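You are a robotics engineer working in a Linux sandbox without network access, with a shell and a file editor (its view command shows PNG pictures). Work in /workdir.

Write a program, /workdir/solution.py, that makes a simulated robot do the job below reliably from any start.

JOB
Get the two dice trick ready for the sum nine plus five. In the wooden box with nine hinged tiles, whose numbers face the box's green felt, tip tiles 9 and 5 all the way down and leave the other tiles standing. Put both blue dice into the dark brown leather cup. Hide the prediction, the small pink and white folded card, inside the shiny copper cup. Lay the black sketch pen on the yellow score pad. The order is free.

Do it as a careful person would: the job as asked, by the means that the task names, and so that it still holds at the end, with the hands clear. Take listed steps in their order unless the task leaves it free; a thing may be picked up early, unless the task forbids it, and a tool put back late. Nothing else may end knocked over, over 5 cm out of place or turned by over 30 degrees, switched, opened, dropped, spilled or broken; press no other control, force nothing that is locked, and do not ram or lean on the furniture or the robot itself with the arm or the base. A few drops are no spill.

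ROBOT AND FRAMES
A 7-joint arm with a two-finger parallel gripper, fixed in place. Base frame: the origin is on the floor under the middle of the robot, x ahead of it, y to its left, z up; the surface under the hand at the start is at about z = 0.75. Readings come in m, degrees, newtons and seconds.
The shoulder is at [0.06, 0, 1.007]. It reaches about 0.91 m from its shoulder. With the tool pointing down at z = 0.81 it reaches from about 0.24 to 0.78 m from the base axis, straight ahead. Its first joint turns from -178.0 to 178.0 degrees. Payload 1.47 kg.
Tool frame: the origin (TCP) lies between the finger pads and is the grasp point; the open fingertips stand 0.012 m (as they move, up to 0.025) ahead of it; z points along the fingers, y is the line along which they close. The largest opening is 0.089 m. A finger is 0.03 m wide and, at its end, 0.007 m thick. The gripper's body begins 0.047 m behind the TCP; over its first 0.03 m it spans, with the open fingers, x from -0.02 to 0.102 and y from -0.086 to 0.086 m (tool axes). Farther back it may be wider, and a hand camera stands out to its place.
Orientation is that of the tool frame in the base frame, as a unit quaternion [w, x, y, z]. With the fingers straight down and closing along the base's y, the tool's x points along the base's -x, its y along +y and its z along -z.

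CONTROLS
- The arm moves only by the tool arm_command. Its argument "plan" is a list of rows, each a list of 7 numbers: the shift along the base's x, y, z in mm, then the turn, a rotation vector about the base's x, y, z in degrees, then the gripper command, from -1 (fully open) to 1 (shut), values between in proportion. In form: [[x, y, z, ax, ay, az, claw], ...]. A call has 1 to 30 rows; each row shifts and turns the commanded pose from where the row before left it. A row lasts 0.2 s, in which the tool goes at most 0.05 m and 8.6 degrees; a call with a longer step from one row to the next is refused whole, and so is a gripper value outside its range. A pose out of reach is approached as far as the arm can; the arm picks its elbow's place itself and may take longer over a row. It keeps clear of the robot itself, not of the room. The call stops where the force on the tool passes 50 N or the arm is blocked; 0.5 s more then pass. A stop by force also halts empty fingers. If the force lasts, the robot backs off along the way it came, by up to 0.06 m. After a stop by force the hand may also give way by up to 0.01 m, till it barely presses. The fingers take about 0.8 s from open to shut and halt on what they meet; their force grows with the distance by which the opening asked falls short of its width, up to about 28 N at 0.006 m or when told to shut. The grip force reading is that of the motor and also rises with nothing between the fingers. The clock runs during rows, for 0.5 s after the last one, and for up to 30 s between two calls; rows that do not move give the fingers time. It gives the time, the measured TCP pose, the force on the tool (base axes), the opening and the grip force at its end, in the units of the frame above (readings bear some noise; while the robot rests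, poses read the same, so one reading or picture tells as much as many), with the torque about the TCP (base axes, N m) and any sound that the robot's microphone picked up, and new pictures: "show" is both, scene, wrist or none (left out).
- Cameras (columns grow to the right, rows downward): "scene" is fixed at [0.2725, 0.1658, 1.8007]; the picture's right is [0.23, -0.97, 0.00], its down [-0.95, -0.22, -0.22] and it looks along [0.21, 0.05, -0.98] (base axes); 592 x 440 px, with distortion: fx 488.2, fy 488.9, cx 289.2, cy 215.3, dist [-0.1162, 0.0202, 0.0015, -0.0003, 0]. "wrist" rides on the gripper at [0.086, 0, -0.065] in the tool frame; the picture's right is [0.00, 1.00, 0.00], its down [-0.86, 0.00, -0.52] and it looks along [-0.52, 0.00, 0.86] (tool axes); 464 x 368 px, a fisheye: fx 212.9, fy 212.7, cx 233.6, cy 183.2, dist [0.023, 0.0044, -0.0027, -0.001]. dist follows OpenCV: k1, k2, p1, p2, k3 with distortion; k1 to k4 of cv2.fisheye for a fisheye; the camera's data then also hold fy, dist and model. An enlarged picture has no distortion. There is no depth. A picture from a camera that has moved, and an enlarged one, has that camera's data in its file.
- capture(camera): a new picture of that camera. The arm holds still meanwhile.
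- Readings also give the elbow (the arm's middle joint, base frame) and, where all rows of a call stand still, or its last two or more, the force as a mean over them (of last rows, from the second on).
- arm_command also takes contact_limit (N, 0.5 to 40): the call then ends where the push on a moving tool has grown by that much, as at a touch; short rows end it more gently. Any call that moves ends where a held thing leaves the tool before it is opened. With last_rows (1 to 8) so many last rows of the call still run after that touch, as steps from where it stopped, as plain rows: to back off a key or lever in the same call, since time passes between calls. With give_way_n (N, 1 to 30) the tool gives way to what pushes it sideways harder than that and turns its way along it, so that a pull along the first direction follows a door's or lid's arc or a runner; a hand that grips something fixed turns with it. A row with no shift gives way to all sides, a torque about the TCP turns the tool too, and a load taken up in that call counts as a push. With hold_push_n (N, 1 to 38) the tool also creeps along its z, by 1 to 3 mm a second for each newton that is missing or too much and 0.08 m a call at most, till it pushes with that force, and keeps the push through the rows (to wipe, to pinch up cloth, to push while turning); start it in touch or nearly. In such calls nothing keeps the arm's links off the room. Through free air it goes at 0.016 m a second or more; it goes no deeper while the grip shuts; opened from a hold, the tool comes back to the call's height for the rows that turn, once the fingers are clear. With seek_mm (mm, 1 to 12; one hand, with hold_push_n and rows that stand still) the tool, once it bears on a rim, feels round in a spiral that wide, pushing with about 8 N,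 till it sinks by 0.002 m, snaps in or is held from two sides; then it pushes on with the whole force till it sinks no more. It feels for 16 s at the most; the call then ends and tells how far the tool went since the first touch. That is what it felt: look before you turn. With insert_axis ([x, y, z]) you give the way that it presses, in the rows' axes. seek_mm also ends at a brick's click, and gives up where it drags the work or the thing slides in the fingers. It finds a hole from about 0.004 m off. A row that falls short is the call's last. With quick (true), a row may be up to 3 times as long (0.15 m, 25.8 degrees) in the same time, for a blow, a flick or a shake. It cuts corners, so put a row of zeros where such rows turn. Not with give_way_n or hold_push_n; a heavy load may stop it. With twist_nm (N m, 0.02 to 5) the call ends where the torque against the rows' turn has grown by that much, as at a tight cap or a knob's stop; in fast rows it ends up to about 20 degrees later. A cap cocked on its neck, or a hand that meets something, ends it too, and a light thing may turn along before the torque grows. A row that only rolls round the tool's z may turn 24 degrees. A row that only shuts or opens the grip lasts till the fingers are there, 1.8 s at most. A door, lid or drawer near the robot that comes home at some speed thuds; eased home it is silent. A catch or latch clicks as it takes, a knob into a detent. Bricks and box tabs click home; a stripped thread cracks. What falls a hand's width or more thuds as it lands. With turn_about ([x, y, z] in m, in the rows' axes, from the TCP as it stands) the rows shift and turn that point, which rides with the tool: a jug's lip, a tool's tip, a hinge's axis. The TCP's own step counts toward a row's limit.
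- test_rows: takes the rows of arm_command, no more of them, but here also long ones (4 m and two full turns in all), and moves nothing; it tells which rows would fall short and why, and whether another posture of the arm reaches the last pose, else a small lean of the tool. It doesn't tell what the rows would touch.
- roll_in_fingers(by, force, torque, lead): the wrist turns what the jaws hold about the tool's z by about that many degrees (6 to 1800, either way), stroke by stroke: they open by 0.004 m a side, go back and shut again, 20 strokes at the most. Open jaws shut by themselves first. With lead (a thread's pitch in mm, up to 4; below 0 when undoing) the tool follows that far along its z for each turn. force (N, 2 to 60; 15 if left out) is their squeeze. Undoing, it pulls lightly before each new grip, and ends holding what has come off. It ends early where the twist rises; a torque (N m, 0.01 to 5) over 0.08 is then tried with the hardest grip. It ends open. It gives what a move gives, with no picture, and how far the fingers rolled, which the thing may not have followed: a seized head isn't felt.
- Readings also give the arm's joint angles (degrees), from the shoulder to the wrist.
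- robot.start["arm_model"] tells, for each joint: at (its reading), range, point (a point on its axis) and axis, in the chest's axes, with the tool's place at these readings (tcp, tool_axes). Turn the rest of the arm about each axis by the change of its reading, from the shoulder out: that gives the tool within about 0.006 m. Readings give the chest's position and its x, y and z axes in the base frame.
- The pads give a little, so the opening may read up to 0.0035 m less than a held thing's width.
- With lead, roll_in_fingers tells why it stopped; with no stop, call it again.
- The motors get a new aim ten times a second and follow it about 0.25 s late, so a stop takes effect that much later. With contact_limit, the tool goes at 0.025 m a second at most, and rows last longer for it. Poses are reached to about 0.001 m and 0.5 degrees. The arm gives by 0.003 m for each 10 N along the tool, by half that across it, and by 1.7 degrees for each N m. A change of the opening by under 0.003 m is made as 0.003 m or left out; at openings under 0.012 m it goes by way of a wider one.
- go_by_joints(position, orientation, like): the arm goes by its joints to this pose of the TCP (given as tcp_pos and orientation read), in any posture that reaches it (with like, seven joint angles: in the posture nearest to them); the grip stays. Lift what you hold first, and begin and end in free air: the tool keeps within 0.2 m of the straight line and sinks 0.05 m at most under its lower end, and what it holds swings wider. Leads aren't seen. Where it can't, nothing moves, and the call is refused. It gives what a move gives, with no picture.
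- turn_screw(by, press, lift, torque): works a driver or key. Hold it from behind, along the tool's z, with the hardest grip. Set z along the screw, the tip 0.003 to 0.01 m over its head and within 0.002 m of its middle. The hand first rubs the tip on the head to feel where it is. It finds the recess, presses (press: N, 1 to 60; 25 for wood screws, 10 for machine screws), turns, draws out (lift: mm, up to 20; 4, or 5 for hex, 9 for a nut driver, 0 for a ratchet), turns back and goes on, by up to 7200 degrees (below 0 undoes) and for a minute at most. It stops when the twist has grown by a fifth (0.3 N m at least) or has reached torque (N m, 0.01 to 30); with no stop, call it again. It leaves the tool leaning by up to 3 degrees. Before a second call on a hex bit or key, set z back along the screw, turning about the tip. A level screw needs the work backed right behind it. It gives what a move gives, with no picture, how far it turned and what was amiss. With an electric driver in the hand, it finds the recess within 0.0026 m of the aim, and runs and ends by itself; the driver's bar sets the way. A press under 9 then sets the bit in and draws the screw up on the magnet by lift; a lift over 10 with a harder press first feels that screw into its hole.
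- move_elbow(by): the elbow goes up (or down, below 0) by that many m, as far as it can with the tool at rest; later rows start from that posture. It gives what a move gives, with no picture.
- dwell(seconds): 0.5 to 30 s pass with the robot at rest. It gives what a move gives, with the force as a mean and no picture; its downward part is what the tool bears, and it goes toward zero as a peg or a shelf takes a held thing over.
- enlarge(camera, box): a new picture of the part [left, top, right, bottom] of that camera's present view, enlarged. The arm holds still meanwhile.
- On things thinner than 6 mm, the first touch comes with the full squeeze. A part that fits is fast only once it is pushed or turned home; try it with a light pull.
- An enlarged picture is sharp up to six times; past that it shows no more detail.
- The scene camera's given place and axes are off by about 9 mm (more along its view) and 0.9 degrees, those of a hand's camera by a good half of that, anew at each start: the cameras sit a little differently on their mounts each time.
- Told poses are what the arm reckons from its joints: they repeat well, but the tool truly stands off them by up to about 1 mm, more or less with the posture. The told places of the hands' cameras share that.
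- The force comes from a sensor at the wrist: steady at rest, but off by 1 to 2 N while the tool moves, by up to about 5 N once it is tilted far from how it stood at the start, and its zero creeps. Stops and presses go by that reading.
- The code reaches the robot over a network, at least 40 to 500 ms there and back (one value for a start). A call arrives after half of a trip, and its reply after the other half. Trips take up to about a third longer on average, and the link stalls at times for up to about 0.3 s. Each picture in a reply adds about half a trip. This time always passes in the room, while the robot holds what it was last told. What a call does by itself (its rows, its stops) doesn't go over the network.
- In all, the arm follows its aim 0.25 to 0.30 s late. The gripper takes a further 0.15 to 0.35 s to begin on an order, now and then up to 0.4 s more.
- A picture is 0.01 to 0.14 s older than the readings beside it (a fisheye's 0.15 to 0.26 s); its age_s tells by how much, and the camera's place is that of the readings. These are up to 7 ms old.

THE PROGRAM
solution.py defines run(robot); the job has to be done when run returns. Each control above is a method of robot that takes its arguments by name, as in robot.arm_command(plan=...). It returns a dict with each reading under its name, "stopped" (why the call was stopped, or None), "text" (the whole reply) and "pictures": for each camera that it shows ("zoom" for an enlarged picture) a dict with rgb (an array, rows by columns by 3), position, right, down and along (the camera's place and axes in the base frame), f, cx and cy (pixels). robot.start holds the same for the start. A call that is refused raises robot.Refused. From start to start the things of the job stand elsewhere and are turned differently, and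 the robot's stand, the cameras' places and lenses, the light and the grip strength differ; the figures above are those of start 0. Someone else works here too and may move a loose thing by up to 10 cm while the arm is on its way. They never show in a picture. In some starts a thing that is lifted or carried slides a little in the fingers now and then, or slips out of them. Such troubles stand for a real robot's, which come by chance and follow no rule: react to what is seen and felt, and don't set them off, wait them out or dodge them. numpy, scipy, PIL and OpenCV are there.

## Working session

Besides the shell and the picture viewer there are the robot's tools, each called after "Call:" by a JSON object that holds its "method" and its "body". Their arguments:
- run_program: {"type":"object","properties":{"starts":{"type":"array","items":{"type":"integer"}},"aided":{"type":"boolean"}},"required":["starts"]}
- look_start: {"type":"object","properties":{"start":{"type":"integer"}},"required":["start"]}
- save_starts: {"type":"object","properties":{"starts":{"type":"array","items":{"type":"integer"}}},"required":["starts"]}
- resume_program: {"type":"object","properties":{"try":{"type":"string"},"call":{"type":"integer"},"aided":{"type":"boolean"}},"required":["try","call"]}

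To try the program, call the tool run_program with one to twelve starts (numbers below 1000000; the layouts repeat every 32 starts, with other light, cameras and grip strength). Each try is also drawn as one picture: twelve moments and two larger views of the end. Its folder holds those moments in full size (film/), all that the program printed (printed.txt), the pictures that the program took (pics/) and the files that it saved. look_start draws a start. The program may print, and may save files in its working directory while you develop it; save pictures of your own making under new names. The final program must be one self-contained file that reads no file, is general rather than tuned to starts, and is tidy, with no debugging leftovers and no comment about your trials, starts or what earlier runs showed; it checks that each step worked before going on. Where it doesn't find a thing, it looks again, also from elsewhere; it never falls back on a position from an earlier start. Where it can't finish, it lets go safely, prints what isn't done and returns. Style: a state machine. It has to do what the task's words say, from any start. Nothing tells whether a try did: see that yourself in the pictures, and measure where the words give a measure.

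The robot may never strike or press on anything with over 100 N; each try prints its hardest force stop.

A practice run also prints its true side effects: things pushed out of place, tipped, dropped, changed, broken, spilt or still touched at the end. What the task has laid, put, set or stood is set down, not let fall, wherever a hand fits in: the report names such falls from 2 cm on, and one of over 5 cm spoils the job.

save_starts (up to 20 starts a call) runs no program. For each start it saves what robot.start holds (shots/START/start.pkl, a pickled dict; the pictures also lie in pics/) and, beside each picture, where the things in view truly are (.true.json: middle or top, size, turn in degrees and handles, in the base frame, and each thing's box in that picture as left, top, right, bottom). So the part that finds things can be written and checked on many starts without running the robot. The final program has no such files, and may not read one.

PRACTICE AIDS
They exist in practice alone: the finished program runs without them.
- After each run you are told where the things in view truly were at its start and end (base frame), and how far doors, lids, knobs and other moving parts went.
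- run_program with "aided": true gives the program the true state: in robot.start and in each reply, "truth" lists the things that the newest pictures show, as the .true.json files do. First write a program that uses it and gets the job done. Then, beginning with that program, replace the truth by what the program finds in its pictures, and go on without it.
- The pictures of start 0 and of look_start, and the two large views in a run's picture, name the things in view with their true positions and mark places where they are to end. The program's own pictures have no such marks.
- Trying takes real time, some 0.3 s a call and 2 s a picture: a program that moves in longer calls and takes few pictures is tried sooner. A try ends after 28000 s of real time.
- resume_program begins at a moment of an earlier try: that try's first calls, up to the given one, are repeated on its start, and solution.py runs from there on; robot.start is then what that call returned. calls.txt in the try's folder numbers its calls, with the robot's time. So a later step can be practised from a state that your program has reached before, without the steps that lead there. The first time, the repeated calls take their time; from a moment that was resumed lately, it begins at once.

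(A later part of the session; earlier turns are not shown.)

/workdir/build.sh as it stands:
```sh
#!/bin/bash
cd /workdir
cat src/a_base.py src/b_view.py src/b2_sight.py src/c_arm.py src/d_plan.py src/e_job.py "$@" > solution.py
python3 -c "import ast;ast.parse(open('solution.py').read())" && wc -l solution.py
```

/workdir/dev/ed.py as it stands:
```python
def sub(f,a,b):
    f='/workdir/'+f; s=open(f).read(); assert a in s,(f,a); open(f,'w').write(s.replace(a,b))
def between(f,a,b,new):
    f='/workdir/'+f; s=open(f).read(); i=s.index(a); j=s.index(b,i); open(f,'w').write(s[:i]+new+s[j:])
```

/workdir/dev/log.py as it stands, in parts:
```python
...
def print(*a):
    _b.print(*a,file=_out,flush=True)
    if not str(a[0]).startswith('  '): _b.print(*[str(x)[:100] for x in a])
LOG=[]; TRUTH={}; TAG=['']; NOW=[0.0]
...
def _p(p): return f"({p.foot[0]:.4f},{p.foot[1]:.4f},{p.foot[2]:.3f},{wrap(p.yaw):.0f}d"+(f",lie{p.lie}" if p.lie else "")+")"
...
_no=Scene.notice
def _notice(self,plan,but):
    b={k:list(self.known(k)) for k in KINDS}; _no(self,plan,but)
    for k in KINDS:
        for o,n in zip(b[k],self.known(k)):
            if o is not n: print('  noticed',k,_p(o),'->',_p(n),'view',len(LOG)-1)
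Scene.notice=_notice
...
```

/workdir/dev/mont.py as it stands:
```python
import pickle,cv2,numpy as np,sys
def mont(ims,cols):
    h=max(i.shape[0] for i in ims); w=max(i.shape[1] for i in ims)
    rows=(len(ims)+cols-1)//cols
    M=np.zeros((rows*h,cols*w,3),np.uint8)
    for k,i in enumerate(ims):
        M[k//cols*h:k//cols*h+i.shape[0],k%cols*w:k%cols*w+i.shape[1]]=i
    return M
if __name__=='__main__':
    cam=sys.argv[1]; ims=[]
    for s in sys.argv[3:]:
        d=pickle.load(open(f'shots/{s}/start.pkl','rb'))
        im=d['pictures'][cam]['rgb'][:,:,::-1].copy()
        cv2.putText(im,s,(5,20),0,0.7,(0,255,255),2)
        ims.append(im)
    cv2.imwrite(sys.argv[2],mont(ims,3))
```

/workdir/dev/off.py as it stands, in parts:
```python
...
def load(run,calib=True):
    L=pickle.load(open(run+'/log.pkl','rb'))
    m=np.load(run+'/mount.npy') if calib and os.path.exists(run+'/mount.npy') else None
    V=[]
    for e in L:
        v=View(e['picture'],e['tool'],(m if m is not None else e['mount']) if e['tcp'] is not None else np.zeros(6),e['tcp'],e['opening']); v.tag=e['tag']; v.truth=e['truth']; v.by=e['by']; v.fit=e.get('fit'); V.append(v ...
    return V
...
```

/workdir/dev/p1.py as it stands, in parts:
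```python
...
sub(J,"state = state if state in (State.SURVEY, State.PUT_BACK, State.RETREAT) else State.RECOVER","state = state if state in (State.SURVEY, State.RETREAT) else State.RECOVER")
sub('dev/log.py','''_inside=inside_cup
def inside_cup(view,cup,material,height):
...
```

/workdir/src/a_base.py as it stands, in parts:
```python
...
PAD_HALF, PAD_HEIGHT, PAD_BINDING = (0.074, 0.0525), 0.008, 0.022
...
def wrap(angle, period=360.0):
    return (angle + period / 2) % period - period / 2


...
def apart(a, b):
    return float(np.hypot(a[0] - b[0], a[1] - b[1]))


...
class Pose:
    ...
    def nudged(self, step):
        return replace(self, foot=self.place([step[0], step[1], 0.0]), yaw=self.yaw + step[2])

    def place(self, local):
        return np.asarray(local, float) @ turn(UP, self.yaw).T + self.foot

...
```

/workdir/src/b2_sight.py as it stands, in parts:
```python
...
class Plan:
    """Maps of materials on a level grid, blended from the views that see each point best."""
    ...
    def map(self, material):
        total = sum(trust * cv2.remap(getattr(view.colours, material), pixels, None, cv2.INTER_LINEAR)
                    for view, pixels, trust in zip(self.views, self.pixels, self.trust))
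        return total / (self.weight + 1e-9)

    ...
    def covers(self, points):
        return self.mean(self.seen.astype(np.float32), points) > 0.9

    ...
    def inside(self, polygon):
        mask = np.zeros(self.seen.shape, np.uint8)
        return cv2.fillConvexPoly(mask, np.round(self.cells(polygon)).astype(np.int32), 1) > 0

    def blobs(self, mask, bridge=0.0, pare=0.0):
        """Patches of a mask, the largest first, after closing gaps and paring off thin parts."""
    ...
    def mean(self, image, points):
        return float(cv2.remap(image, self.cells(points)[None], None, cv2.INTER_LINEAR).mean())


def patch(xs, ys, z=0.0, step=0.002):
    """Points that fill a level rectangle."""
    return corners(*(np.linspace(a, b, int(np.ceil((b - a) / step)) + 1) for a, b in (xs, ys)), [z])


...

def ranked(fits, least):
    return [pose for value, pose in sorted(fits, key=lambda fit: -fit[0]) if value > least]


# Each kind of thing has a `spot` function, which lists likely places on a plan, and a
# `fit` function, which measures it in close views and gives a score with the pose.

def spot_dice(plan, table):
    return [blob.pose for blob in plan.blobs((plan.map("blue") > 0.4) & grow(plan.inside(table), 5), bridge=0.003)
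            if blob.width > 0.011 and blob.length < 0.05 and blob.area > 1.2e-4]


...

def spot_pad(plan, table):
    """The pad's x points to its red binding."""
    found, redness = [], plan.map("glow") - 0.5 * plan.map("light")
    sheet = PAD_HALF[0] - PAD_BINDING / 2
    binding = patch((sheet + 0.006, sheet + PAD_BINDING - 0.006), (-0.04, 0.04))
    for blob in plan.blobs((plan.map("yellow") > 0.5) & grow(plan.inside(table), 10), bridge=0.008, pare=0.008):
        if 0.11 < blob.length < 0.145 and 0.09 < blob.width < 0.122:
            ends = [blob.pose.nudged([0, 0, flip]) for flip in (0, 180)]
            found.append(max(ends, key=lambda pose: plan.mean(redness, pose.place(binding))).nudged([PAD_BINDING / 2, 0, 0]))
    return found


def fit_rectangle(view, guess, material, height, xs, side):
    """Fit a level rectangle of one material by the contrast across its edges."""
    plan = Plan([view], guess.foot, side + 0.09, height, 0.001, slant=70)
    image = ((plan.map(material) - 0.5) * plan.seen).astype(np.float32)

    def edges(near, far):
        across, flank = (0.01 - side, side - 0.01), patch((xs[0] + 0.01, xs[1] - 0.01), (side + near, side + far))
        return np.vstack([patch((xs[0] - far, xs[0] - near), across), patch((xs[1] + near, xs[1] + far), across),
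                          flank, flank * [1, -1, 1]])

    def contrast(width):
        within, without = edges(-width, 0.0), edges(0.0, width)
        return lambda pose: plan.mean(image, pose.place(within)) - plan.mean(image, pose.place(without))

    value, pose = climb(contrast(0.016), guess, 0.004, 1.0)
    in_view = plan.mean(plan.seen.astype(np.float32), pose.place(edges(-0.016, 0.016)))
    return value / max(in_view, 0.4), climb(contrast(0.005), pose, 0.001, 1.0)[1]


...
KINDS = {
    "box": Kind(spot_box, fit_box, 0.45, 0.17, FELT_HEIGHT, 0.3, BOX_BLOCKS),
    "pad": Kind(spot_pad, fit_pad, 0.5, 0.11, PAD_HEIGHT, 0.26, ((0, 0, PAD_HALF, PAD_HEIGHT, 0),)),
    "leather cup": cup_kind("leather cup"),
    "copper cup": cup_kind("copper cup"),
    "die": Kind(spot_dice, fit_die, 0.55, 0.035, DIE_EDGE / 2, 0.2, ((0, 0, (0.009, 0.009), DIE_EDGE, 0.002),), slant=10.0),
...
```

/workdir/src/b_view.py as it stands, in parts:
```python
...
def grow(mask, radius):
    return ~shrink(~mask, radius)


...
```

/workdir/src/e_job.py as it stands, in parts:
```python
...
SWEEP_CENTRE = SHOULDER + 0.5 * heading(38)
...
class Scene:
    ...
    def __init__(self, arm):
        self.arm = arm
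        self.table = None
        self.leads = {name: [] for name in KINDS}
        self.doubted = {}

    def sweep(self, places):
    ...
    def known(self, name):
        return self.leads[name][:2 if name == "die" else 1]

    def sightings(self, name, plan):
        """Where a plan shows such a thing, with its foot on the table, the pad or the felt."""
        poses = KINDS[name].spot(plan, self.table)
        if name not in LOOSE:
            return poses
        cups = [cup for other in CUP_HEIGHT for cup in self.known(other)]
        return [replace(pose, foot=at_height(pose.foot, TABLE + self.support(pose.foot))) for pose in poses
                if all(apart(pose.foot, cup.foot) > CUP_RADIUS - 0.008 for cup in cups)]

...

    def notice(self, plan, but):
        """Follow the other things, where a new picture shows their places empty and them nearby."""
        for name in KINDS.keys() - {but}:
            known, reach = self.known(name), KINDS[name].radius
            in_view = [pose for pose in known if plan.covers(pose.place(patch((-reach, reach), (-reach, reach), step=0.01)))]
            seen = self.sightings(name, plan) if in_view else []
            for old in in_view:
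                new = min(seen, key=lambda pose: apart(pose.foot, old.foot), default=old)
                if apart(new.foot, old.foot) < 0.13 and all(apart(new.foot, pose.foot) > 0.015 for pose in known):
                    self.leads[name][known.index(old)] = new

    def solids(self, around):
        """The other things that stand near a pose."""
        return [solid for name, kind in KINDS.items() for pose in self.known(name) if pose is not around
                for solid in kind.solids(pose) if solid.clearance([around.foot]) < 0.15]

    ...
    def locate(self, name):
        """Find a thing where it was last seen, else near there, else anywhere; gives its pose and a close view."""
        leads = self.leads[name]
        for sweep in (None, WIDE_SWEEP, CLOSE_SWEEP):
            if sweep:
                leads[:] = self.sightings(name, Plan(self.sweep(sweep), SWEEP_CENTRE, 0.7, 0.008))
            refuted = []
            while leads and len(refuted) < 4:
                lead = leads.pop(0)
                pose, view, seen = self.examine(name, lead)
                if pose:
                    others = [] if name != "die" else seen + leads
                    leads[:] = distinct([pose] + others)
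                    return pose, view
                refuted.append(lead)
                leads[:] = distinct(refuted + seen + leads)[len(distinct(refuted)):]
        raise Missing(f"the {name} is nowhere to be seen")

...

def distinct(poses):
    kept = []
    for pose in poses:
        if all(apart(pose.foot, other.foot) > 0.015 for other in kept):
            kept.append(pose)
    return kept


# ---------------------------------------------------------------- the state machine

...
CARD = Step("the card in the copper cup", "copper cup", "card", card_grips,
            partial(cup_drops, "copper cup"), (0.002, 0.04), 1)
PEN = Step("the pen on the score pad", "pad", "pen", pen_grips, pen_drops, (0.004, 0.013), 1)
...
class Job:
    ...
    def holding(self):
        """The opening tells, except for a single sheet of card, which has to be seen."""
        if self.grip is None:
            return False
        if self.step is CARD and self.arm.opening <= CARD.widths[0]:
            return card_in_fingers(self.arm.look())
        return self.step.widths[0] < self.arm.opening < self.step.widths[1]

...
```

```bash
cd /workdir/dev; cat > e1.py <<'EOF'
from ed import *
between('src/b2_sight.py','def spot_pad(','def fit_rectangle(','''def spot_pad(plan, table):
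    """The pad's x points to its red binding. Sunlit floor beside the table can look yellow too, but is darker."""
    yellow, light, top = plan.map("yellow") > 0.5, plan.map("light"), plan.inside(table)
    redness = plan.map("glow") - 0.5 * light
    sheet = PAD_HALF[0] - PAD_BINDING / 2
    binding = patch((sheet + 0.006, sheet + PAD_BINDING - 0.006), (-0.04, 0.04))
    found = []
    for mask in (yellow & top, yellow & grow(top, 10) & (light > 1.15), yellow & grow(top, 10)):
        for blob in plan.blobs(mask, bridge=0.008, pare=0.008):
            if 0.11 < blob.length < 0.145 and 0.09 < blob.width < 0.122:
                ends = [blob.pose.nudged([0, 0, flip]) for flip in (0, 180)]
                pose = max(ends, key=lambda end: plan.mean(redness, end.place(binding)))
                found.append(pose.nudged([PAD_BINDING / 2, 0, 0]))
    return distinct(found)


''')
between('src/e_job.py','def distinct(poses):','# ---------------------------------------------------------------- the state machine','')
sub('src/b2_sight.py','''def ranked(fits, least):
    return [pose for value, pose in sorted(fits, key=lambda fit: -fit[0]) if value > least]
''','''def ranked(fits, least):
    return [pose for value, pose in sorted(fits, key=lambda fit: -fit[0]) if value > least]


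def distinct(poses):
    kept = []
    for pose in poses:
        if all(apart(pose.foot, other.foot) > 0.015 for other in kept):
            kept.append(pose)
    return kept
''')
sub('src/e_job.py','''        self.doubted = {}
''','''        self.strays = {name: [] for name in KINDS}
        self.doubted = {}
''')
sub('src/e_job.py','''        return self.leads[name][:2 if name == "die" else 1]
''','''        return self.leads[name][:2 if name == "die" else 1]

    def suspected(self, name):
        return self.known(name) + self.strays[name]
''')
sub('src/e_job.py','for cup in self.known(other)]','for cup in self.suspected(other)]')
between('src/e_job.py','    def notice(self','    def solids(self','''    def notice(self, plan, but):
        """Where a picture shows another thing near its place but not at it, note that place as well."""
        for name in KINDS.keys() - {but}:
            reach = KINDS[name].radius
            room = patch((-reach, reach), (-reach, reach), step=0.01)
            in_view = [pose for pose in self.known(name) if plan.covers(pose.place(room))]
            seen = self.sightings(name, plan) if in_view else []
            for old in in_view:
                new = min(seen, key=lambda pose: apart(pose.foot, old.foot), default=old)
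                fresh = all(apart(new.foot, pose.foot) > 0.015 for pose in self.suspected(name))
                if fresh and apart(new.foot, old.foot) < 0.13:
                    self.strays[name].append(new)

''')
sub('src/e_job.py','for pose in self.known(name) if pose is not around','for pose in self.suspected(name) if pose is not around')
sub('src/e_job.py','''        leads = self.leads[name]
        for sweep in''','''        leads = self.leads[name]
        leads += self.strays[name]
        self.strays[name] = []
        for sweep in''')
sub('src/e_job.py','(0.002, 0.04), 1)','(0.0004, 0.04), 1)')
sub('src/e_job.py','"""The opening tells, except for a single sheet of card, which has to be seen."""','"""The opening tells; a single sheet of card may not show in it, so that is looked for as well."""')
sub('dev/log.py','''    b={k:list(self.known(k)) for k in KINDS}; _no(self,plan,but)
    for k in KINDS:
        for o,n in zip(b[k],self.known(k)):
            if o is not n: print('  noticed',k,_p(o),'->',_p(n),'view',len(LOG)-1)''','''    b={k:len(self.strays[k]) for k in KINDS}; _no(self,plan,but)
    for k in KINDS:
        for n in self.strays[k][b[k]:]: print('  noticed',k,_p(self.known(k)[0]),'->',_p(n),'view',len(LOG)-1)''')
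EOF
python3 e1.py; cd ..; ./build.sh dev/log.py; cd dev; cat > t_pad3.py <<'EOF'
from off import *
runs=[r for r in sorted(glob.glob('/workdir/runs/01[3-8]_start*')) if os.path.exists(r+'/table.npy') and os.path.exists(r+'/log.pkl')]
for run in runs:
    V=load(run); tb=np.load(run+'/table.npy')
    if tb.ndim<2: continue
    plan=Plan(V[:7],SWEEP_CENTRE,0.7,0.008)
    s=spot_pad(plan,tb)
    f=[v.fit for v in V if v.fit and v.fit[0]=='pad']
    print(run[-8:],len(s),[(round(1000*apart(p.foot,f[0][2]),1),round(wrap(p.yaw-f[0][3]))) for p in s] if f else [(p.foot.round(3),round(p.yaw)) for p in s],end=' | ')
EOF
python3 t_pad3.py
```

```text
1469 solution.py
_start69 1 [(1.1, 0)] | _start72 1 [(1.4, 0)] | _start74 1 [(array([0.75 , 0.166, 0.75 ]), 348)] | _start79 1 [(1.8, 0)] | _start89 1 [(1.7, 0)] | _start91 1 [(1.8, 0)] | _start89 1 [(array([ 0.739, -0.086,  0.75 ]), 212)] | _start74 1 [(array([0.75 , 0.166, 0.75 ]), 348)] | _start69 1 [(1.1, 0)] | start100 1 [(0.8, 0)] | start103 1 [(1.4, 1)] | start105 1 [(1.0, 0)] | start107 1 [(2.2, 0)] | start108 1 [(0.8, 0)] | _start96 1 [(3.6, 0)] | _start97 1 [(1.4, 0)] | _start99 1 [(2.2, 0)] | start106 1 [(1.7, 0)] | start109 1 [(1.1, 0)] | start110 1 [(1.8, -1)] | start112 1 [(1.6, 0)] | start113 1 [(array([ 0.591, -0.046,  0.75 ]), 286)] | start114 1 [(2.0, 0)] | start115 1 [(1.4, 0)] | start116 1 [(0.8, 0)] | start117 1 [(2.2, 0)] | start118 1 [(0.6, 0)] | 
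```

Call:
{"method": "run_program", "body": {"starts": [119,120,122,124,125,126,127,145]}}

```text
start 119: the program ran to its end; ended at 309 s after 187 calls; force stops 0; side effects: none; picture: runs/019_start119/film.png
truly, at the start (base frame, m): number nine tile middle [0.456, 0.552, 0.789], turned to -0.0 degrees (shut 0.0, open 118.0); number five tile middle [0.539, 0.469, 0.789], turned to -0.0 degrees (shut 0.0, open 118.0); blue die middle [0.189, 0.57, 0.759], turned 101.0 degrees; dice cup middle [0.271, 0.588, 0.794], turned -136.0 degrees; blue die middle [0.379, 0.561, 0.759], turned 56.0 degrees; folded card middle [0.541, 0.354, 0.75], turned 46.0 degrees; conjuring cup middle [0.36, 0.76, 0.79], turned -180.0 degrees; black sketch pen middle [0.269, 0.431, 0.755], turned -40.0 degrees; score pad middle [0.58, 0.206, 0.754], turned -88.0 degrees; pen cap middle [0.225, 0.468, 0.755], turned -40.0 degrees
truly, at the end (base frame, m): number nine tile middle [0.476, 0.572, 0.766], turned to 118.0 degrees (shut 0.0, open 118.0); number five tile middle [0.559, 0.489, 0.766], turned to 118.0 degrees (shut 0.0, open 118.0); blue die middle [0.307, 0.504, 0.764], turned 2.0 degrees; dice cup middle [0.313, 0.5, 0.794], turned -135.0 degrees; blue die middle [0.301, 0.482, 0.764], turned -27.0 degrees; folded card middle [0.36, 0.764, 0.776], turned -53.0 degrees; conjuring cup middle [0.36, 0.76, 0.79], turned -180.0 degrees; black sketch pen middle [0.576, 0.204, 0.763], turned -157.0 degrees; score pad middle [0.58, 0.206, 0.754], turned -88.0 degrees; number eight tile middle [0.477, 0.531, 0.789], turned to -0.0 degrees (shut 0.0, open 118.0); number seven tile middle [0.497, 0.511, 0.789], turned to -0.0 degrees (shut 0.0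, open 118.0); number six tile middle [0.518, 0.49, 0.789], turned to -0.0 degrees (shut 0.0, open 118.0); number four tile middle [0.56, 0.448, 0.789], turned to -0.0 degrees (shut 0.0, open 118.0); number three tile middle [0.581, 0.427, 0.789], turned to -0.0 degrees (shut 0.0, open 118.0); number two tile middle [0.602, 0.406, 0.789], turned to -0.0 degrees (shut 0.0, open 118.0); number tile box middle [0.587, 0.516, 0.768], turned 135.0 degrees
truly, parts that move: number nine tile turns from 0 (shut) to 118 (open) degrees: -0 at the start, -0 to 118 on the way, 118 at the end; number five tile turns from 0 (shut) to 118 (open) degrees: -0 at the start, -0 to 118 on the way, 118 at the end; number eight tile turns from 0 (shut) to 118 (open) degrees: -0 at the start, -0 to -0 on the way, -0 at the end; number seven tile turns from 0 (shut) to 118 (open) degrees: -0 at the start, -0 to -0 on the way, -0 at the end; number six tile turns from 0 (shut) to 118 (open) degrees: -0 at the start, -0 to -0 on the way, -0 at the end; number four tile turns from 0 (shut) to 118 (open) degrees: -0 at the start, -0 to -0 on the way, -0 at the end; number three tile turns from 0 (shut) to 118 (open) degrees: -0 at the start, -0 to -0 on the way, -0 at the end; number two tile turns from 0 (shut) to 118 (open) degrees: -0 at the start, -0 to -0 on the way, -0 at the end
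deliver: the leather cup is not where it was
pick: stopped in row 4: the held thing left the tool; the commanded pose is now the measured one
The trick is ready.
end t 309.1

start 120: the program ran to its end; ended at 230 s after 157 calls; force stops 0; side effects: none; picture: runs/019_start120/film.png
truly, at the start (base frame, m): number nine tile middle [0.456, 0.482, 0.789], turned to -0.0 degrees (shut 0.0, open 118.0); number five tile middle [0.539, 0.398, 0.789], turned to -0.0 degrees (shut 0.0, open 118.0); blue die middle [0.355, 0.276, 0.759], turned 62.0 degrees; dice cup middle [0.235, 0.664, 0.794], turned -70.0 degrees; blue die middle [0.476, 0.199, 0.759], turned -125.0 degrees; folded card middle [0.378, 0.387, 0.75], turned 69.0 degrees; conjuring cup middle [0.412, 0.616, 0.79], turned 96.0 degrees; black sketch pen middle [0.269, 0.36, 0.755], turned -40.0 degrees; score pad middle [0.605, 0.103, 0.754], turned -97.0 degrees; pen cap middle [0.225, 0.397, 0.755], turned -40.0 degrees; folded card leaf middle [0.385, 0.385, 0.764], turned to 0.3 degrees (shut -50.0, open 120.0); number eight tile middle [0.477, 0.461, 0.789], turned to -0.0 degrees (shut 0.0, open 118.0); number seven tile middle [0.497, 0.44, 0.789], turned to -0.0 degrees (shut 0.0, open 118.0)
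truly, at the end (base frame, m): number nine tile middle [0.476, 0.501, 0.766], turned to 118.0 degrees (shut 0.0, open 118.0); number five tile middle [0.559, 0.418, 0.766], turned to 118.0 degrees (shut 0.0, open 118.0); dice cup middle [0.235, 0.664, 0.794], turned -70.0 degrees; folded card middle [0.414, 0.625, 0.774], turned 94.0 degrees; conjuring cup middle [0.412, 0.616, 0.79], turned 96.0 degrees; black sketch pen middle [0.601, 0.1, 0.763], turned -167.0 degrees; score pad middle [0.605, 0.103, 0.754], turned -97.0 degrees; number eight tile middle [0.477, 0.461, 0.789], turned to -0.0 degrees (shut 0.0, open 118.0); number seven tile middle [0.497, 0.44, 0.789], turned to -0.0 degrees (shut 0.0, open 118.0); number six tile middle [0.518, 0.419, 0.789], turned to -0.0 degrees (shut 0.0, open 118.0); folded card leaf middle [0.421, 0.614, 0.78], turned to -3.0 degrees (shut -50.0, open 120.0); number four tile middle [0.56, 0.377, 0.789], turned to -0.0 degrees (shut 0.0, open 118.0); number three tile middle [0.581, 0.356, 0.789], turned to -0.0 degrees (shut 0.0, open 118.0); number tile box middle [0.587, 0.446, 0.768], turned 135.0 degrees; number two tile middle [0.602, 0.336, 0.789], turned to -0.0 degrees (shut 0.0, open 118.0); number one tile middle [0.623, 0.315, 0.789], turned to -0.0 degrees (shut 0.0, open 118.0)
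truly, parts that move: number nine tile turns from 0 (shut) to 118 (open) degrees: -0 at the start, -0 to 118 on the way, 118 at the end; number five tile turns from 0 (shut) to 118 (open) degrees: -0 at the start, -0 to 118 on the way, 118 at the end; folded card leaf turns from -50 (shut) to 120 (open) degrees: 0.3 at the start, -3 to 2 on the way, -3 at the end; number eight tile turns from 0 (shut) to 118 (open) degrees: -0 at the start, -0 to -0 on the way, -0 at the end; number seven tile turns from 0 (shut) to 118 (open) degrees: -0 at the start, -0 to -0 on the way, -0 at the end; number six tile turns from 0 (shut) to 118 (open) degrees: -0 at the start, -0 to -0 on the way, -0 at the end; number four tile turns from 0 (shut) to 118 (open) degrees: -0 at the start, -0 to -0 on the way, -0 at the end; number three tile turns from 0 (shut) to 118 (open) degrees: -0 at the start, -0 to -0 on the way, -0 at the end
The trick is ready.
end t 230.1

start 122: the program ran to its end; ended at 286 s after 158 calls; force stops 0; side effects: none; picture: runs/019_start122/film.png
truly, at the start (base frame, m): number nine tile middle [0.42, 0.517, 0.789], turned to -0.0 degrees (shut 0.0, open 118.0); number five tile middle [0.504, 0.434, 0.789], turned to -0.0 degrees (shut 0.0, open 118.0); blue die middle [0.356, 0.243, 0.759], turned 104.0 degrees; dice cup middle [0.095, 0.64, 0.794], turned -99.0 degrees; blue die middle [0.413, 0.379, 0.759], turned -144.0 degrees; folded card middle [0.235, 0.318, 0.75], turned 140.0 degrees; conjuring cup middle [0.212, 0.72, 0.79], turned 71.0 degrees; black sketch pen middle [0.234, 0.395, 0.755], turned -40.0 degrees; score pad middle [0.665, 0.104, 0.754], turned 52.0 degrees; pen cap middle [0.19, 0.432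, 0.755], turned -40.0 degrees; folded card leaf middle [0.239, 0.323, 0.764], turned to 0.3 degrees (shut -50.0, open 120.0)
truly, at the end (base frame, m): number nine tile middle [0.44, 0.537, 0.766], turned to 118.0 degrees (shut 0.0, open 118.0); number five tile middle [0.524, 0.453, 0.766], turned to 118.0 degrees (shut 0.0, open 118.0); dice cup middle [0.095, 0.64, 0.794], turned -99.0 degrees; blue die middle [0.098, 0.638, 0.764], turned -95.0 degrees; folded card middle [0.216, 0.726, 0.776], turned -22.0 degrees; conjuring cup middle [0.212, 0.72, 0.79], turned 71.0 degrees; black sketch pen middle [0.662, 0.106, 0.763], turned 161.0 degrees; score pad middle [0.665, 0.104, 0.754], turned 52.0 degrees; number eight tile middle [0.441, 0.496, 0.789], turned to -0.0 degrees (shut 0.0, open 118.0); number seven tile middle [0.462, 0.475, 0.789], turned to -0.0 degrees (shut 0.0, open 118.0); number six tile middle [0.483, 0.454, 0.789], turned to -0.0 degrees (shut 0.0, open 118.0); number four tile middle [0.525, 0.413, 0.789], turned to -0.0 degrees (shut 0.0, open 118.0); number three tile middle [0.546, 0.392, 0.789], turned to -0.0 degrees (shut 0.0, open 118.0); number tile box middle [0.551, 0.481, 0.768], turned 135.0 degrees; number two tile middle [0.566, 0.371, 0.789], turned to -0.0 degrees (shut 0.0, open 118.0); number one tile middle [0.587, 0.35, 0.789], turned to -0.0 degrees (shut 0.0, open 118.0)
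truly, parts that move: number nine tile turns from 0 (shut) to 118 (open) degrees: -0 at the start, -0 to 118 on the way, 118 at the end; number five tile turns from 0 (shut) to 118 (open) degrees: -0 at the start, -0 to 118 on the way, 118 at the end; folded card leaf turns from -50 (shut) to 120 (open) degrees: 0.3 at the start, -2.9 to 4.9 on the way, -2.9 at the end; number eight tile turns from 0 (shut) to 118 (open) degrees: -0 at the start, -0 to -0 on the way, -0 at the end; number seven tile turns from 0 (shut) to 118 (open) degrees: -0 at the start, -0 to -0 on the way, -0 at the end; number six tile turns from 0 (shut) to 118 (open) degrees: -0 at the start, -0 to -0 on the way, -0 at the end; number four tile turns from 0 (shut) to 118 (open) degrees: -0 at the start, -0 to -0 on the way, -0 at the end; number three tile turns from 0 (shut) to 118 (open) degrees: -0 at the start, -0 to -0 on the way, -0 at the end
The trick is ready.
end t 286.1

start 124: the program ran to its end; ended at 233 s after 158 calls; force stops 0; side effects: none; picture: runs/019_start124/film.png
truly, at the start (base frame, m): number nine tile middle [0.42, 0.446, 0.789], turned to -0.0 degrees (shut 0.0, open 118.0); number five tile middle [0.504, 0.363, 0.789], turned to -0.0 degrees (shut 0.0, open 118.0); blue die middle [0.413, 0.146, 0.759], turned 69.0 degrees; dice cup middle [0.136, 0.466, 0.794], turned -149.0 degrees; blue die middle [0.638, 0.188, 0.759], turned -92.0 degrees; folded card middle [0.322, 0.249, 0.75], turned 93.0 degrees; conjuring cup middle [0.417, 0.71, 0.79], turned 122.0 degrees; black sketch pen middle [0.234, 0.325, 0.755], turned -40.0 degrees; score pad middle [0.51, 0.048, 0.754], turned -52.0 degrees; number eight tile middle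 [0.441, 0.425, 0.789], turned to -0.0 degrees (shut 0.0, open 118.0); number seven tile middle [0.462, 0.405, 0.789], turned to -0.0 degrees (shut 0.0, open 118.0); number six tile middle [0.483, 0.384, 0.789], turned to -0.0 degrees (shut 0.0, open 118.0); number four tile middle [0.525, 0.342, 0.789], turned to -0.0 degrees (shut 0.0, open 118.0); number three tile middle [0.546, 0.321, 0.789], turned to -0.0 degrees (shut 0.0, open 118.0); folded card leaf middle [0.33, 0.249, 0.764], turned to 0.3 degrees (shut -50.0, open 120.0); number two tile middle [0.566, 0.3, 0.789], turned to -0.0 degrees (shut 0.0, open 118.0)
truly, at the end (base frame, m): number nine tile middle [0.44, 0.466, 0.766], turned to 118.0 degrees (shut 0.0, open 118.0); number five tile middle [0.524, 0.383, 0.766], turned to 118.0 degrees (shut 0.0, open 118.0); dice cup middle [0.136, 0.466, 0.794], turned -149.0 degrees; folded card middle [0.423, 0.714, 0.776], turned -44.0 degrees; conjuring cup middle [0.417, 0.71, 0.79], turned 122.0 degrees; black sketch pen middle [0.503, 0.046, 0.763], turned -163.0 degrees; score pad middle [0.51, 0.048, 0.754], turned -52.0 degrees; number eight tile middle [0.441, 0.425, 0.789], turned to -0.0 degrees (shut 0.0, open 118.0); number seven tile middle [0.462, 0.405, 0.789], turned to -0.0 degrees (shut 0.0, open 118.0); number six tile middle [0.483, 0.384, 0.789], turned to -0.0 degrees (shut 0.0, open 118.0); number four tile middle [0.525, 0.342, 0.789], turned to -0.0 degrees (shut 0.0, open 118.0); number tile box middle [0.551, 0.41, 0.768], turned 135.0 degrees; number three tile middle [0.546, 0.321, 0.789], turned to -0.0 degrees (shut 0.0, open 118.0); number two tile middle [0.566, 0.3, 0.789], turned to -0.0 degrees (shut 0.0, open 118.0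); folded card leaf middle [0.429, 0.7, 0.776], turned to -2.9 degrees (shut -50.0, open 120.0); number one tile middle [0.587, 0.279, 0.789], turned to -0.0 degrees (shut 0.0, open 118.0)
truly, parts that move: number nine tile turns from 0 (shut) to 118 (open) degrees: -0 at the start, -0 to 118 on the way, 118 at the end; number five tile turns from 0 (shut) to 118 (open) degrees: -0 at the start, -0 to 118 on the way, 118 at the end; number eight tile turns from 0 (shut) to 118 (open) degrees: -0 at the start, -0 to -0 on the way, -0 at the end; number seven tile turns from 0 (shut) to 118 (open) degrees: -0 at the start, -0 to -0 on the way, -0 at the end; number six tile turns from 0 (shut) to 118 (open) degrees: -0 at the start, -0 to -0 on the way, -0 at the end; number four tile turns from 0 (shut) to 118 (open) degrees: -0 at the start, -0 to -0 on the way, -0 at the end; number three tile turns from 0 (shut) to 118 (open) degrees: -0 at the start, -0 to -0 on the way, -0 at the end; folded card leaf turns from -50 (shut) to 120 (open) degrees: 0.3 at the start, -2.9 to 4.2 on the way, -2.9 at the end
The trick is ready.
end t 232.9

start 125: the program ran to its end; ended at 265 s after 159 calls; force stops 0; side effects: none; picture: runs/019_start125/film.png
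truly, at the start (base frame, m): number nine tile middle [0.527, 0.34, 0.789], turned to -0.0 degrees (shut 0.0, open 118.0); number five tile middle [0.61, 0.257, 0.789], turned to -0.0 degrees (shut 0.0, open 118.0); blue die middle [0.543, 0.197, 0.759], turned 43.0 degrees; dice cup middle [0.424, 0.421, 0.794], turned 121.0 degrees; blue die middle [0.576, 0.032, 0.759], turned -2.0 degrees; folded card middle [0.496, 0.081, 0.75], turned -35.0 degrees; conjuring cup middle [0.446, 0.691, 0.79], turned 135.0 degrees; black sketch pen middle [0.34, 0.218, 0.755], turned -40.0 degrees; score pad middle [0.849, -0.094, 0.754], turned 121.0 degrees; folded card leaf middle [0.492, 0.075, 0.764], turned to 0.3 degrees (shut -50.0, open 120.0)
truly, at the end (base frame, m): number nine tile middle [0.546, 0.36, 0.766], turned to 118.0 degrees (shut 0.0, open 118.0); number five tile middle [0.63, 0.276, 0.766], turned to 118.0 degrees (shut 0.0, open 118.0); blue die middle [0.442, 0.429, 0.764], turned -153.0 degrees; dice cup middle [0.424, 0.421, 0.794], turned 121.0 degrees; blue die middle [0.407, 0.408, 0.764], turned 3.0 degrees; folded card middle [0.449, 0.701, 0.775], turned 101.0 degrees; conjuring cup middle [0.446, 0.691, 0.79], turned 135.0 degrees; black sketch pen middle [0.855, -0.093, 0.763], turned 12.0 degrees; score pad middle [0.849, -0.094, 0.754], turned 121.0 degrees; number eight tile middle [0.548, 0.319, 0.789], turned to -0.0 degrees (shut 0.0, open 118.0); number seven tile middle [0.568, 0.298, 0.789], turned to -0.0 degrees (shut 0.0, open 118.0); folded card leaf middle [0.458, 0.69, 0.78], turned to -3.1 degrees (shut -50.0, open 120.0); number six tile middle [0.589, 0.277, 0.789], turned to -0.0 degrees (shut 0.0, open 118.0); number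 tile box middle [0.658, 0.304, 0.768], turned 135.0 degrees; number four tile middle [0.631, 0.236, 0.789], turned to -0.0 degrees (shut 0.0, open 118.0); number three tile middle [0.652, 0.215, 0.789], turned to -0.0 degrees (shut 0.0, open 118.0)
truly, parts that move: number nine tile turns from 0 (shut) to 118 (open) degrees: -0 at the start, -0 to 118 on the way, 118 at the end; number five tile turns from 0 (shut) to 118 (open) degrees: -0 at the start, -0 to 118 on the way, 118 at the end; folded card leaf turns from -50 (shut) to 120 (open) degrees: 0.3 at the start, -3.1 to 1.2 on the way, -3.1 at the end; dice drawer slides from 0 (shut) to 300 (open) mm: 0 at the start, 0 to 0 on the way, 0 at the end; number eight tile turns from 0 (shut) to 118 (open) degrees: -0 at the start, -0 to -0 on the way, -0 at the end; number seven tile turns from 0 (shut) to 118 (open) degrees: -0 at the start, -0 to -0 on the way, -0 at the end; number six tile turns from 0 (shut) to 118 (open) degrees: -0 at the start, -0 to -0 on the way, -0 at the end; number four tile turns from 0 (shut) to 118 (open) degrees: -0 at the start, -0 to -0 on the way, -0 at the end
The trick is ready.
end t 265.1

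start 126: the program ran to its end; ended at 300 s after 176 calls; force stops 0; side effects: none; picture: runs/019_start126/film.png
truly, at the start (base frame, m): number nine tile middle [0.491, 0.446, 0.789], turned to -0.0 degrees (shut 0.0, open 118.0); number five tile middle [0.575, 0.363, 0.789], turned to -0.0 degrees (shut 0.0, open 118.0); blue die middle [0.286, 0.413, 0.759], turned 108.0 degrees; dice cup middle [0.164, 0.523, 0.794], turned -50.0 degrees; blue die middle [0.428, 0.299, 0.759], turned -65.0 degrees; folded card middle [0.582, 0.004, 0.75], turned -8.0 degrees; conjuring cup middle [0.25, 0.689, 0.79], turned -113.0 degrees; black sketch pen middle [0.304, 0.325, 0.755], turned -40.0 degrees; score pad middle [0.549, 0.146, 0.754], turned -49.0 degrees; pen cap middle [0.261, 0.362, 0.755], turned -40.0 degrees
truly, at the end (base frame, m): number nine tile middle [0.511, 0.466, 0.766], turned to 118.0 degrees (shut 0.0, open 118.0); number five tile middle [0.594, 0.383, 0.766], turned to 118.0 degrees (shut 0.0, open 118.0); dice cup middle [0.164, 0.523, 0.794], turned -50.0 degrees; folded card middle [0.244, 0.697, 0.775], turned 103.0 degrees; conjuring cup middle [0.25, 0.689, 0.79], turned -113.0 degrees; black sketch pen middle [0.545, 0.146, 0.763], turned -159.0 degrees; score pad middle [0.549, 0.146, 0.754], turned -49.0 degrees; number eight tile middle [0.512, 0.425, 0.789], turned to -0.0 degrees (shut 0.0, open 118.0); number seven tile middle [0.533, 0.405, 0.789], turned to -0.0 degrees (shut 0.0, open 118.0); number six tile middle [0.554, 0.384, 0.789], turned to -0.0 degrees (shut 0.0, open 118.0); number four tile middle [0.595, 0.342, 0.789], turned to -0.0 degrees (shut 0.0, open 118.0); number tile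 box middle [0.622, 0.41, 0.768], turned 135.0 degrees; number three tile middle [0.616, 0.321, 0.789], turned to -0.0 degrees (shut 0.0, open 118.0); number two tile middle [0.637, 0.3, 0.789], turned to -0.0 degrees (shut 0.0, open 118.0); folded card leaf middle [0.253, 0.686, 0.78], turned to -2.5 degrees (shut -50.0, open 120.0); number one tile middle [0.658, 0.279, 0.789], turned to -0.0 degrees (shut 0.0, open 118.0)
truly, parts that move: number nine tile turns from 0 (shut) to 118 (open) degrees: -0 at the start, -0 to 118 on the way, 118 at the end; number five tile turns from 0 (shut) to 118 (open) degrees: -0 at the start, -0 to 118 on the way, 118 at the end; number eight tile turns from 0 (shut) to 118 (open) degrees: -0 at the start, -0 to -0 on the way, -0 at the end; number seven tile turns from 0 (shut) to 118 (open) degrees: -0 at the start, -0 to -0 on the way, -0 at the end; number six tile turns from 0 (shut) to 118 (open) degrees: -0 at the start, -0 to -0 on the way, -0 at the end; number four tile turns from 0 (shut) to 118 (open) degrees: -0 at the start, -0 to -0 on the way, -0 at the end; number three tile turns from 0 (shut) to 118 (open) degrees: -0 at the start, -0 to -0 on the way, -0 at the end; number one tile turns from 0 (shut) to 118 (open) degrees: -0 at the start, -0 to -0 on the way, -0 at the end
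deliver: stopped in row 13: the held thing left the tool; the commanded pose is now the measured one
The trick is ready.
end t 300.4

start 127: the program ran to its end; ended at 323 s after 159 calls; force stops 0; side effects: none; picture: runs/019_start127/film.png
truly, at the start (base frame, m): number nine tile middle [0.491, 0.517, 0.789], turned to -0.0 degrees (shut 0.0, open 118.0); number five tile middle [0.575, 0.434, 0.789], turned to -0.0 degrees (shut 0.0, open 118.0); blue die middle [0.52, 0.199, 0.759], turned -173.0 degrees; dice cup middle [0.342, 0.545, 0.794], turned -1.0 degrees; blue die middle [0.555, 0.12, 0.759], turned -89.0 degrees; folded card middle [0.538, 0.294, 0.75], turned 166.0 degrees; conjuring cup middle [0.304, 0.79, 0.79], turned -74.0 degrees; black sketch pen middle [0.304, 0.395, 0.755], turned -40.0 degrees; score pad middle [0.747, 0.136, 0.754], turned 148.0 degrees
truly, at the end (base frame, m): number nine tile middle [0.511, 0.537, 0.766], turned to 118.0 degrees (shut 0.0, open 118.0); number five tile middle [0.594, 0.453, 0.766], turned to 118.0 degrees (shut 0.0, open 118.0); blue die middle [0.333, 0.525, 0.764], turned 72.0 degrees; dice cup middle [0.342, 0.545, 0.794], turned -1.0 degrees; blue die middle [0.344, 0.541, 0.764], turned -12.0 degrees; folded card middle [0.301, 0.802, 0.776], turned 111.0 degrees; conjuring cup middle [0.304, 0.79, 0.79], turned -74.0 degrees; black sketch pen middle [0.746, 0.135, 0.763], turned -142.0 degrees; score pad middle [0.747, 0.136, 0.754], turned 148.0 degrees; number eight tile middle [0.512, 0.496, 0.789], turned to -0.0 degrees (shut 0.0, open 118.0); number seven tile middle [0.533, 0.475, 0.789], turned to -0.0 degrees (shut 0.0, open 118.0); number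 six tile middle [0.554, 0.454, 0.789], turned to -0.0 degrees (shut 0.0, open 118.0); number four tile middle [0.595, 0.413, 0.789], turned to -0.0 degrees (shut 0.0, open 118.0); number three tile middle [0.616, 0.392, 0.789], turned to -0.0 degrees (shut 0.0, open 118.0); number tile box middle [0.622, 0.481, 0.768], turned 135.0 degrees; number two tile middle [0.637, 0.371, 0.789], turned to -0.0 degrees (shut 0.0, open 118.0)
truly, parts that move: number nine tile turns from 0 (shut) to 118 (open) degrees: -0 at the start, -0 to 118 on the way, 118 at the end; number five tile turns from 0 (shut) to 118 (open) degrees: -0 at the start, -0 to 118 on the way, 118 at the end; number eight tile turns from 0 (shut) to 118 (open) degrees: -0 at the start, -0 to -0 on the way, -0 at the end; number seven tile turns from 0 (shut) to 118 (open) degrees: -0 at the start, -0 to -0 on the way, -0 at the end; number six tile turns from 0 (shut) to 118 (open) degrees: -0 at the start, -0 to -0 on the way, -0 at the end; number four tile turns from 0 (shut) to 118 (open) degrees: -0 at the start, -0 to -0 on the way, -0 at the end; number three tile turns from 0 (shut) to 118 (open) degrees: -0 at the start, -0 to -0 on the way, -0 at the end; number one tile turns from 0 (shut) to 118 (open) degrees: -0 at the start, -0 to -0 on the way, -0 at the end
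The trick is ready.
end t 322.3

start 145: the program ran to its end; ended at 240 s after 157 calls; force stops 0; side effects: none; picture: runs/019_start145/film.png
truly, at the start (base frame, m): number nine tile middle [0.42, 0.446, 0.789], turned to -0.0 degrees (shut 0.0, open 118.0); number five tile middle [0.504, 0.363, 0.789], turned to -0.0 degrees (shut 0.0, open 118.0); blue die middle [0.526, 0.208, 0.759], turned 161.0 degrees; dice cup middle [0.253, 0.532, 0.794], turned -134.0 degrees; blue die middle [0.473, 0.244, 0.759], turned 14.0 degrees; folded card middle [0.515, 0.151, 0.75], turned -127.0 degrees; conjuring cup middle [0.309, 0.635, 0.79], turned 96.0 degrees; black sketch pen middle [0.234, 0.325, 0.755], turned -40.0 degrees; score pad middle [0.592, -0.049, 0.754], turned -164.0 degrees; pen cap middle [0.19, 0.362, 0.755], turned -40.0 degrees
truly, at the end (base frame, m): number nine tile middle [0.44, 0.466, 0.766], turned to 118.0 degrees (shut 0.0, open 118.0); number five tile middle [0.524, 0.383, 0.766], turned to 118.0 degrees (shut 0.0, open 118.0); dice cup middle [0.253, 0.532, 0.794], turned -134.0 degrees; folded card middle [0.316, 0.631, 0.776], turned 115.0 degrees; conjuring cup middle [0.309, 0.635, 0.79], turned 96.0 degrees; black sketch pen middle [0.59, -0.046, 0.763], turned 126.0 degrees; score pad middle [0.592, -0.049, 0.754], turned -164.0 degrees; number eight tile middle [0.441, 0.425, 0.789], turned to -0.0 degrees (shut 0.0, open 118.0); number seven tile middle [0.462, 0.405, 0.789], turned to -0.0 degrees (shut 0.0, open 118.0); number six tile middle [0.483, 0.384, 0.789], turned to -0.0 degrees (shut 0.0, open 118.0); number four tile middle [0.525, 0.342, 0.789], turned to -0.0 degrees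 (shut 0.0, open 118.0); number tile box middle [0.551, 0.41, 0.768], turned 135.0 degrees; number three tile middle [0.546, 0.321, 0.789], turned to -0.0 degrees (shut 0.0, open 118.0); number two tile middle [0.566, 0.3, 0.789], turned to -0.0 degrees (shut 0.0, open 118.0); folded card leaf middle [0.305, 0.641, 0.776], turned to -0.2 degrees (shut -50.0, open 120.0); number one tile middle [0.587, 0.279, 0.789], turned to -0.0 degrees (shut 0.0, open 118.0)
truly, parts that move: number nine tile turns from 0 (shut) to 118 (open) degrees: -0 at the start, -0 to 118 on the way, 118 at the end; number five tile turns from 0 (shut) to 118 (open) degrees: -0 at the start, -0 to 118 on the way, 118 at the end; number eight tile turns from 0 (shut) to 118 (open) degrees: -0 at the start, -0 to -0 on the way, -0 at the end; number seven tile turns from 0 (shut) to 118 (open) degrees: -0 at the start, -0 to -0 on the way, -0 at the end; number six tile turns from 0 (shut) to 118 (open) degrees: -0 at the start, -0 to -0 on the way, -0 at the end; number four tile turns from 0 (shut) to 118 (open) degrees: -0 at the start, -0 to -0 on the way, -0 at the end; number three tile turns from 0 (shut) to 118 (open) degrees: -0 at the start, -0 to -0 on the way, -0 at the end; number two tile turns from 0 (shut) to 118 (open) degrees: -0 at the start, -0 to -0 on the way, -0 at the end
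The trick is ready.
end t 240.4
```

```bash
cd /workdir/dev; cat ends.py; python3 ends.py 019; grep -v "^  #" ../runs/019_start119/dev.txt | head -70
```

```text
import pickle,sys,glob,re,cv2,numpy as np
sys.path.insert(0,'/workdir/dev')
from mont import mont
ims=[]; runs=sorted(glob.glob(f'/workdir/runs/{sys.argv[1]}*'))
for run in runs:
    L=pickle.load(open(run+'/log.pkl','rb')); T=open(run+'/dev.txt').read()
    print(run[-8:],'in',re.findall(r'inside unred (\d+)',T),'shut',re.findall(r'shut (\S+)',T),'min exam',min((float(s),n) for n,s in re.findall(r'examine ([a-z ]+) (\S+)',T)),'min conf',min((float(s),n) for n,s in re.findall(r'confirm ([a-z ]+) (\S+)',T)),'maxd',max((float(s),n) for n,s in re.findall(r'confirm ([a-z ]+) .* d(\S+)',T)),'crowd',max(map(int,re.findall(r'extra (\d+)',T))))
    for l in T.split('\n'):
        if 'noticed' in l or re.match(r'[a-z_]+:',l) or '[sound' in l or '[stop' in l and 'changed' not in l: print('     ',l[:60],l[-50:] if len(l)>110 else l[60:])
    for name in('leather cup','copper cup'):
        e=[e for e in L if e.get('fit') and e['fit'][0]==name and e['tag'].startswith('exam')][-1]
        im=e['picture']['rgb']; h,w=im.shape[:2]; im=255*(im[h//6:5*h//6,w//6:5*w//6,::-1]/255)**0.55
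        im=cv2.resize(im,(150,150),interpolation=cv2.INTER_AREA).astype(np.uint8); cv2.putText(im,run.split('start')[1],(3,12),0,0.45,(0,255,255),1); ims.append(im)
cv2.imwrite('/workdir/tmp/a.png',mont(ims,8))
start119 in ['514', '79', '513', '78'] shut ['0.022', '0.0181', '0.0116', '0.008', '0.008'] min exam (0.12, 'leather cup') min conf (0.12, 'leather cup') maxd (62.3, 'leather cup') crowd 58
        noticed leather cup (0.2725,0.5878,0.750,0d) -> (0.3142,0. 4984,0.750,0d) view 9
      deliver: the leather cup is not where it was 
        [stop] 199.4 stopped in row 4: the held thing left the too ed one [0.291, 0.4148, 0.8738] [0.0, 0.0, 0.1] 0.0
      pick: stopped in row 4: the held thing left the tool; the co mmanded pose is now the measured one
        noticed pen (0.5525,0.1941,0.758,0d) -> (0.5827,0.2052,0.7 50,24d) view 57
start120 in ['567', '542', '572', '541'] shut ['0.018', '0.018', '0.0112', '0.008'] min exam (0.73, 'box') min conf (0.57, 'leather cup') maxd (2.4, 'box') crowd 0
start122 in ['576', '138', '570', '165'] shut ['0.0179', '0.0179', '0.0116', '0.0081'] min exam (0.73, 'box') min conf (0.54, 'leather cup') maxd (3.2, 'pen') crowd 0
start124 in ['468', '79', '423', '94'] shut ['0.018', '0.018', '0.0112', '0.0079'] min exam (0.72, 'box') min conf (0.55, 'leather cup') maxd (3.6, 'box') crowd 0
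start125 in ['434', '409', '435', '414'] shut ['0.0179', '0.0179', '0.0109', '0.0082'] min exam (0.69, 'box') min conf (0.55, 'leather cup') maxd (2.8, 'box') crowd 0
        noticed leather cup (0.4237,0.4220,0.750,0d) -> (0.5309,0. 3649,0.750,0d) view 17
start126 in ['494', '350', '490', '370'] shut ['0.0179', '0.0179', '0.0115', '0.008', '0.008'] min exam (0.74, 'box') min conf (0.61, 'leather cup') maxd (3.3, 'box') crowd 0
        noticed leather cup (0.1621,0.5249,0.750,0d) -> (0.2642,0. 5076,0.750,0d) view 39
        [stop] 198.5 stopped in row 13: the held thing left the to  one [0.4815, 0.1975, 0.8992] [-0.3, 0.6, 0.0] 0.0
        [sound] 198.5 ['heard: thud'] 
      deliver: stopped in row 13: the held thing left the tool; th e commanded pose is now the measured one
        noticed pen (0.4814,0.1974,0.750,0d) -> (0.4549,0.2035,0.7 50,72d) view 43
start127 in ['552', '105', '559', '104'] shut ['0.0179', '0.0179', '0.0125', '0.0081'] min exam (0.75, 'box') min conf (0.51, 'copper cup') maxd (3.2, 'copper cup') crowd 0
start145 in ['534', '95', '525', '92'] shut ['0.018', '0.018', '0.0116', '0.008'] min exam (0.73, 'box') min conf (0.55, 'leather cup') maxd (2.8, 'box') crowd 0
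  mount [  5.1   1.6  -9.9  -2.9   9.  -12. ] {'box': 1, 'pad': 1, 'leather cup': 2, 'copper cup': 1, 'die': 2, 'card': 1, 'pen': 1}
  noticed leather cup (0.2725,0.5878,0.750,0d) -> (0.3142,0.4984,0.750,0d) view 9
  aim pick cost 66 (extra 15) [0.3843 0.5605 0.781 ] roll -116 lean 15 open 0.038 cpu 0.2
  shut 0.022 [-0.2, 0.0, 0.1]
  aim deliver cost -5 (extra 0) [0.2734 0.5902 0.8551] roll 0 lean 0 open 0.031 cpu 0.2
deliver: the leather cup is not where it was
  aim deliver cost -5 (extra 0) [0.3154 0.5021 0.8551] roll 0 lean 0 open 0.031 cpu 0.2
  aim pick cost 1 (extra 0) [0.1913 0.5668 0.781 ] roll -23 lean 15 open 0.038 cpu 0.1
  shut 0.0181 [0.1, -0.2, 0.2]
  aim deliver cost -13 (extra 0) [0.3143 0.4991 0.8303] roll 0 lean 5 open 0.027 cpu 0.2
  inside unred 514 mm2
  aim pick cost 1 (extra 0) [0.5468 0.3493 0.7866] roll -11 lean 0 open 0.042 cpu 0.0
  shut 0.0116 [0.5, -0.3, 1.2]
  aim deliver cost 24 (extra 0) [0.3631 0.7461 0.8557] roll -1 lean 30 open 0.021 cpu 0.1
  inside unred 79 mm2
  aim pick cost 152 (extra 58) [0.2914 0.4155 0.7802] roll -79 lean 30 open 0.026 cpu 0.2
  shut 0.008 [0.2, 0.0, 0.4]
  [stop] 199.4 stopped in row 4: the held thing left the tool; the commanded pose is now the measured one [0.291, 0.4148, 0.8738] [0.0, 0.0, 0.1] 0.0
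pick: stopped in row 4: the held thing left the tool; the commanded pose is now the measured one
  aim pick cost 136 (extra 42) [0.2993 0.4122 0.7802] roll -81 lean 30 open 0.026 cpu 0.2
  shut 0.008 [0.1, -0.2, 0.6]
  aim deliver cost 0 (extra 0) [0.5528 0.194  0.7882] roll -1 lean 30 open 0.018 cpu 0.0
  [stop] 248.5 stopped in row 9: the force on the tool changed by as much as was asked; the commanded pose now lies on the ro [0.5525, 0.1941, 0.788] [0.7, -0.5, 1.0] 0.008
  noticed pen (0.5525,0.1941,0.758,0d) -> (0.5827,0.2052,0.750,24d) view 57
  tiles set()
  aim tip cost 1 (extra 0) [0.4628 0.4935 0.828 ] roll 6 lean 16 open 0.089 cpu 0.0
  tiles {9}
  aim tip cost 1 (extra 0) [0.479  0.4764 0.828 ] roll 3 lean 16 open 0.089 cpu 0.0
  tiles {9, 5}
  inside unred 513 mm2
  inside unred 78 mm2
The trick is ready.
end t 309.1
```

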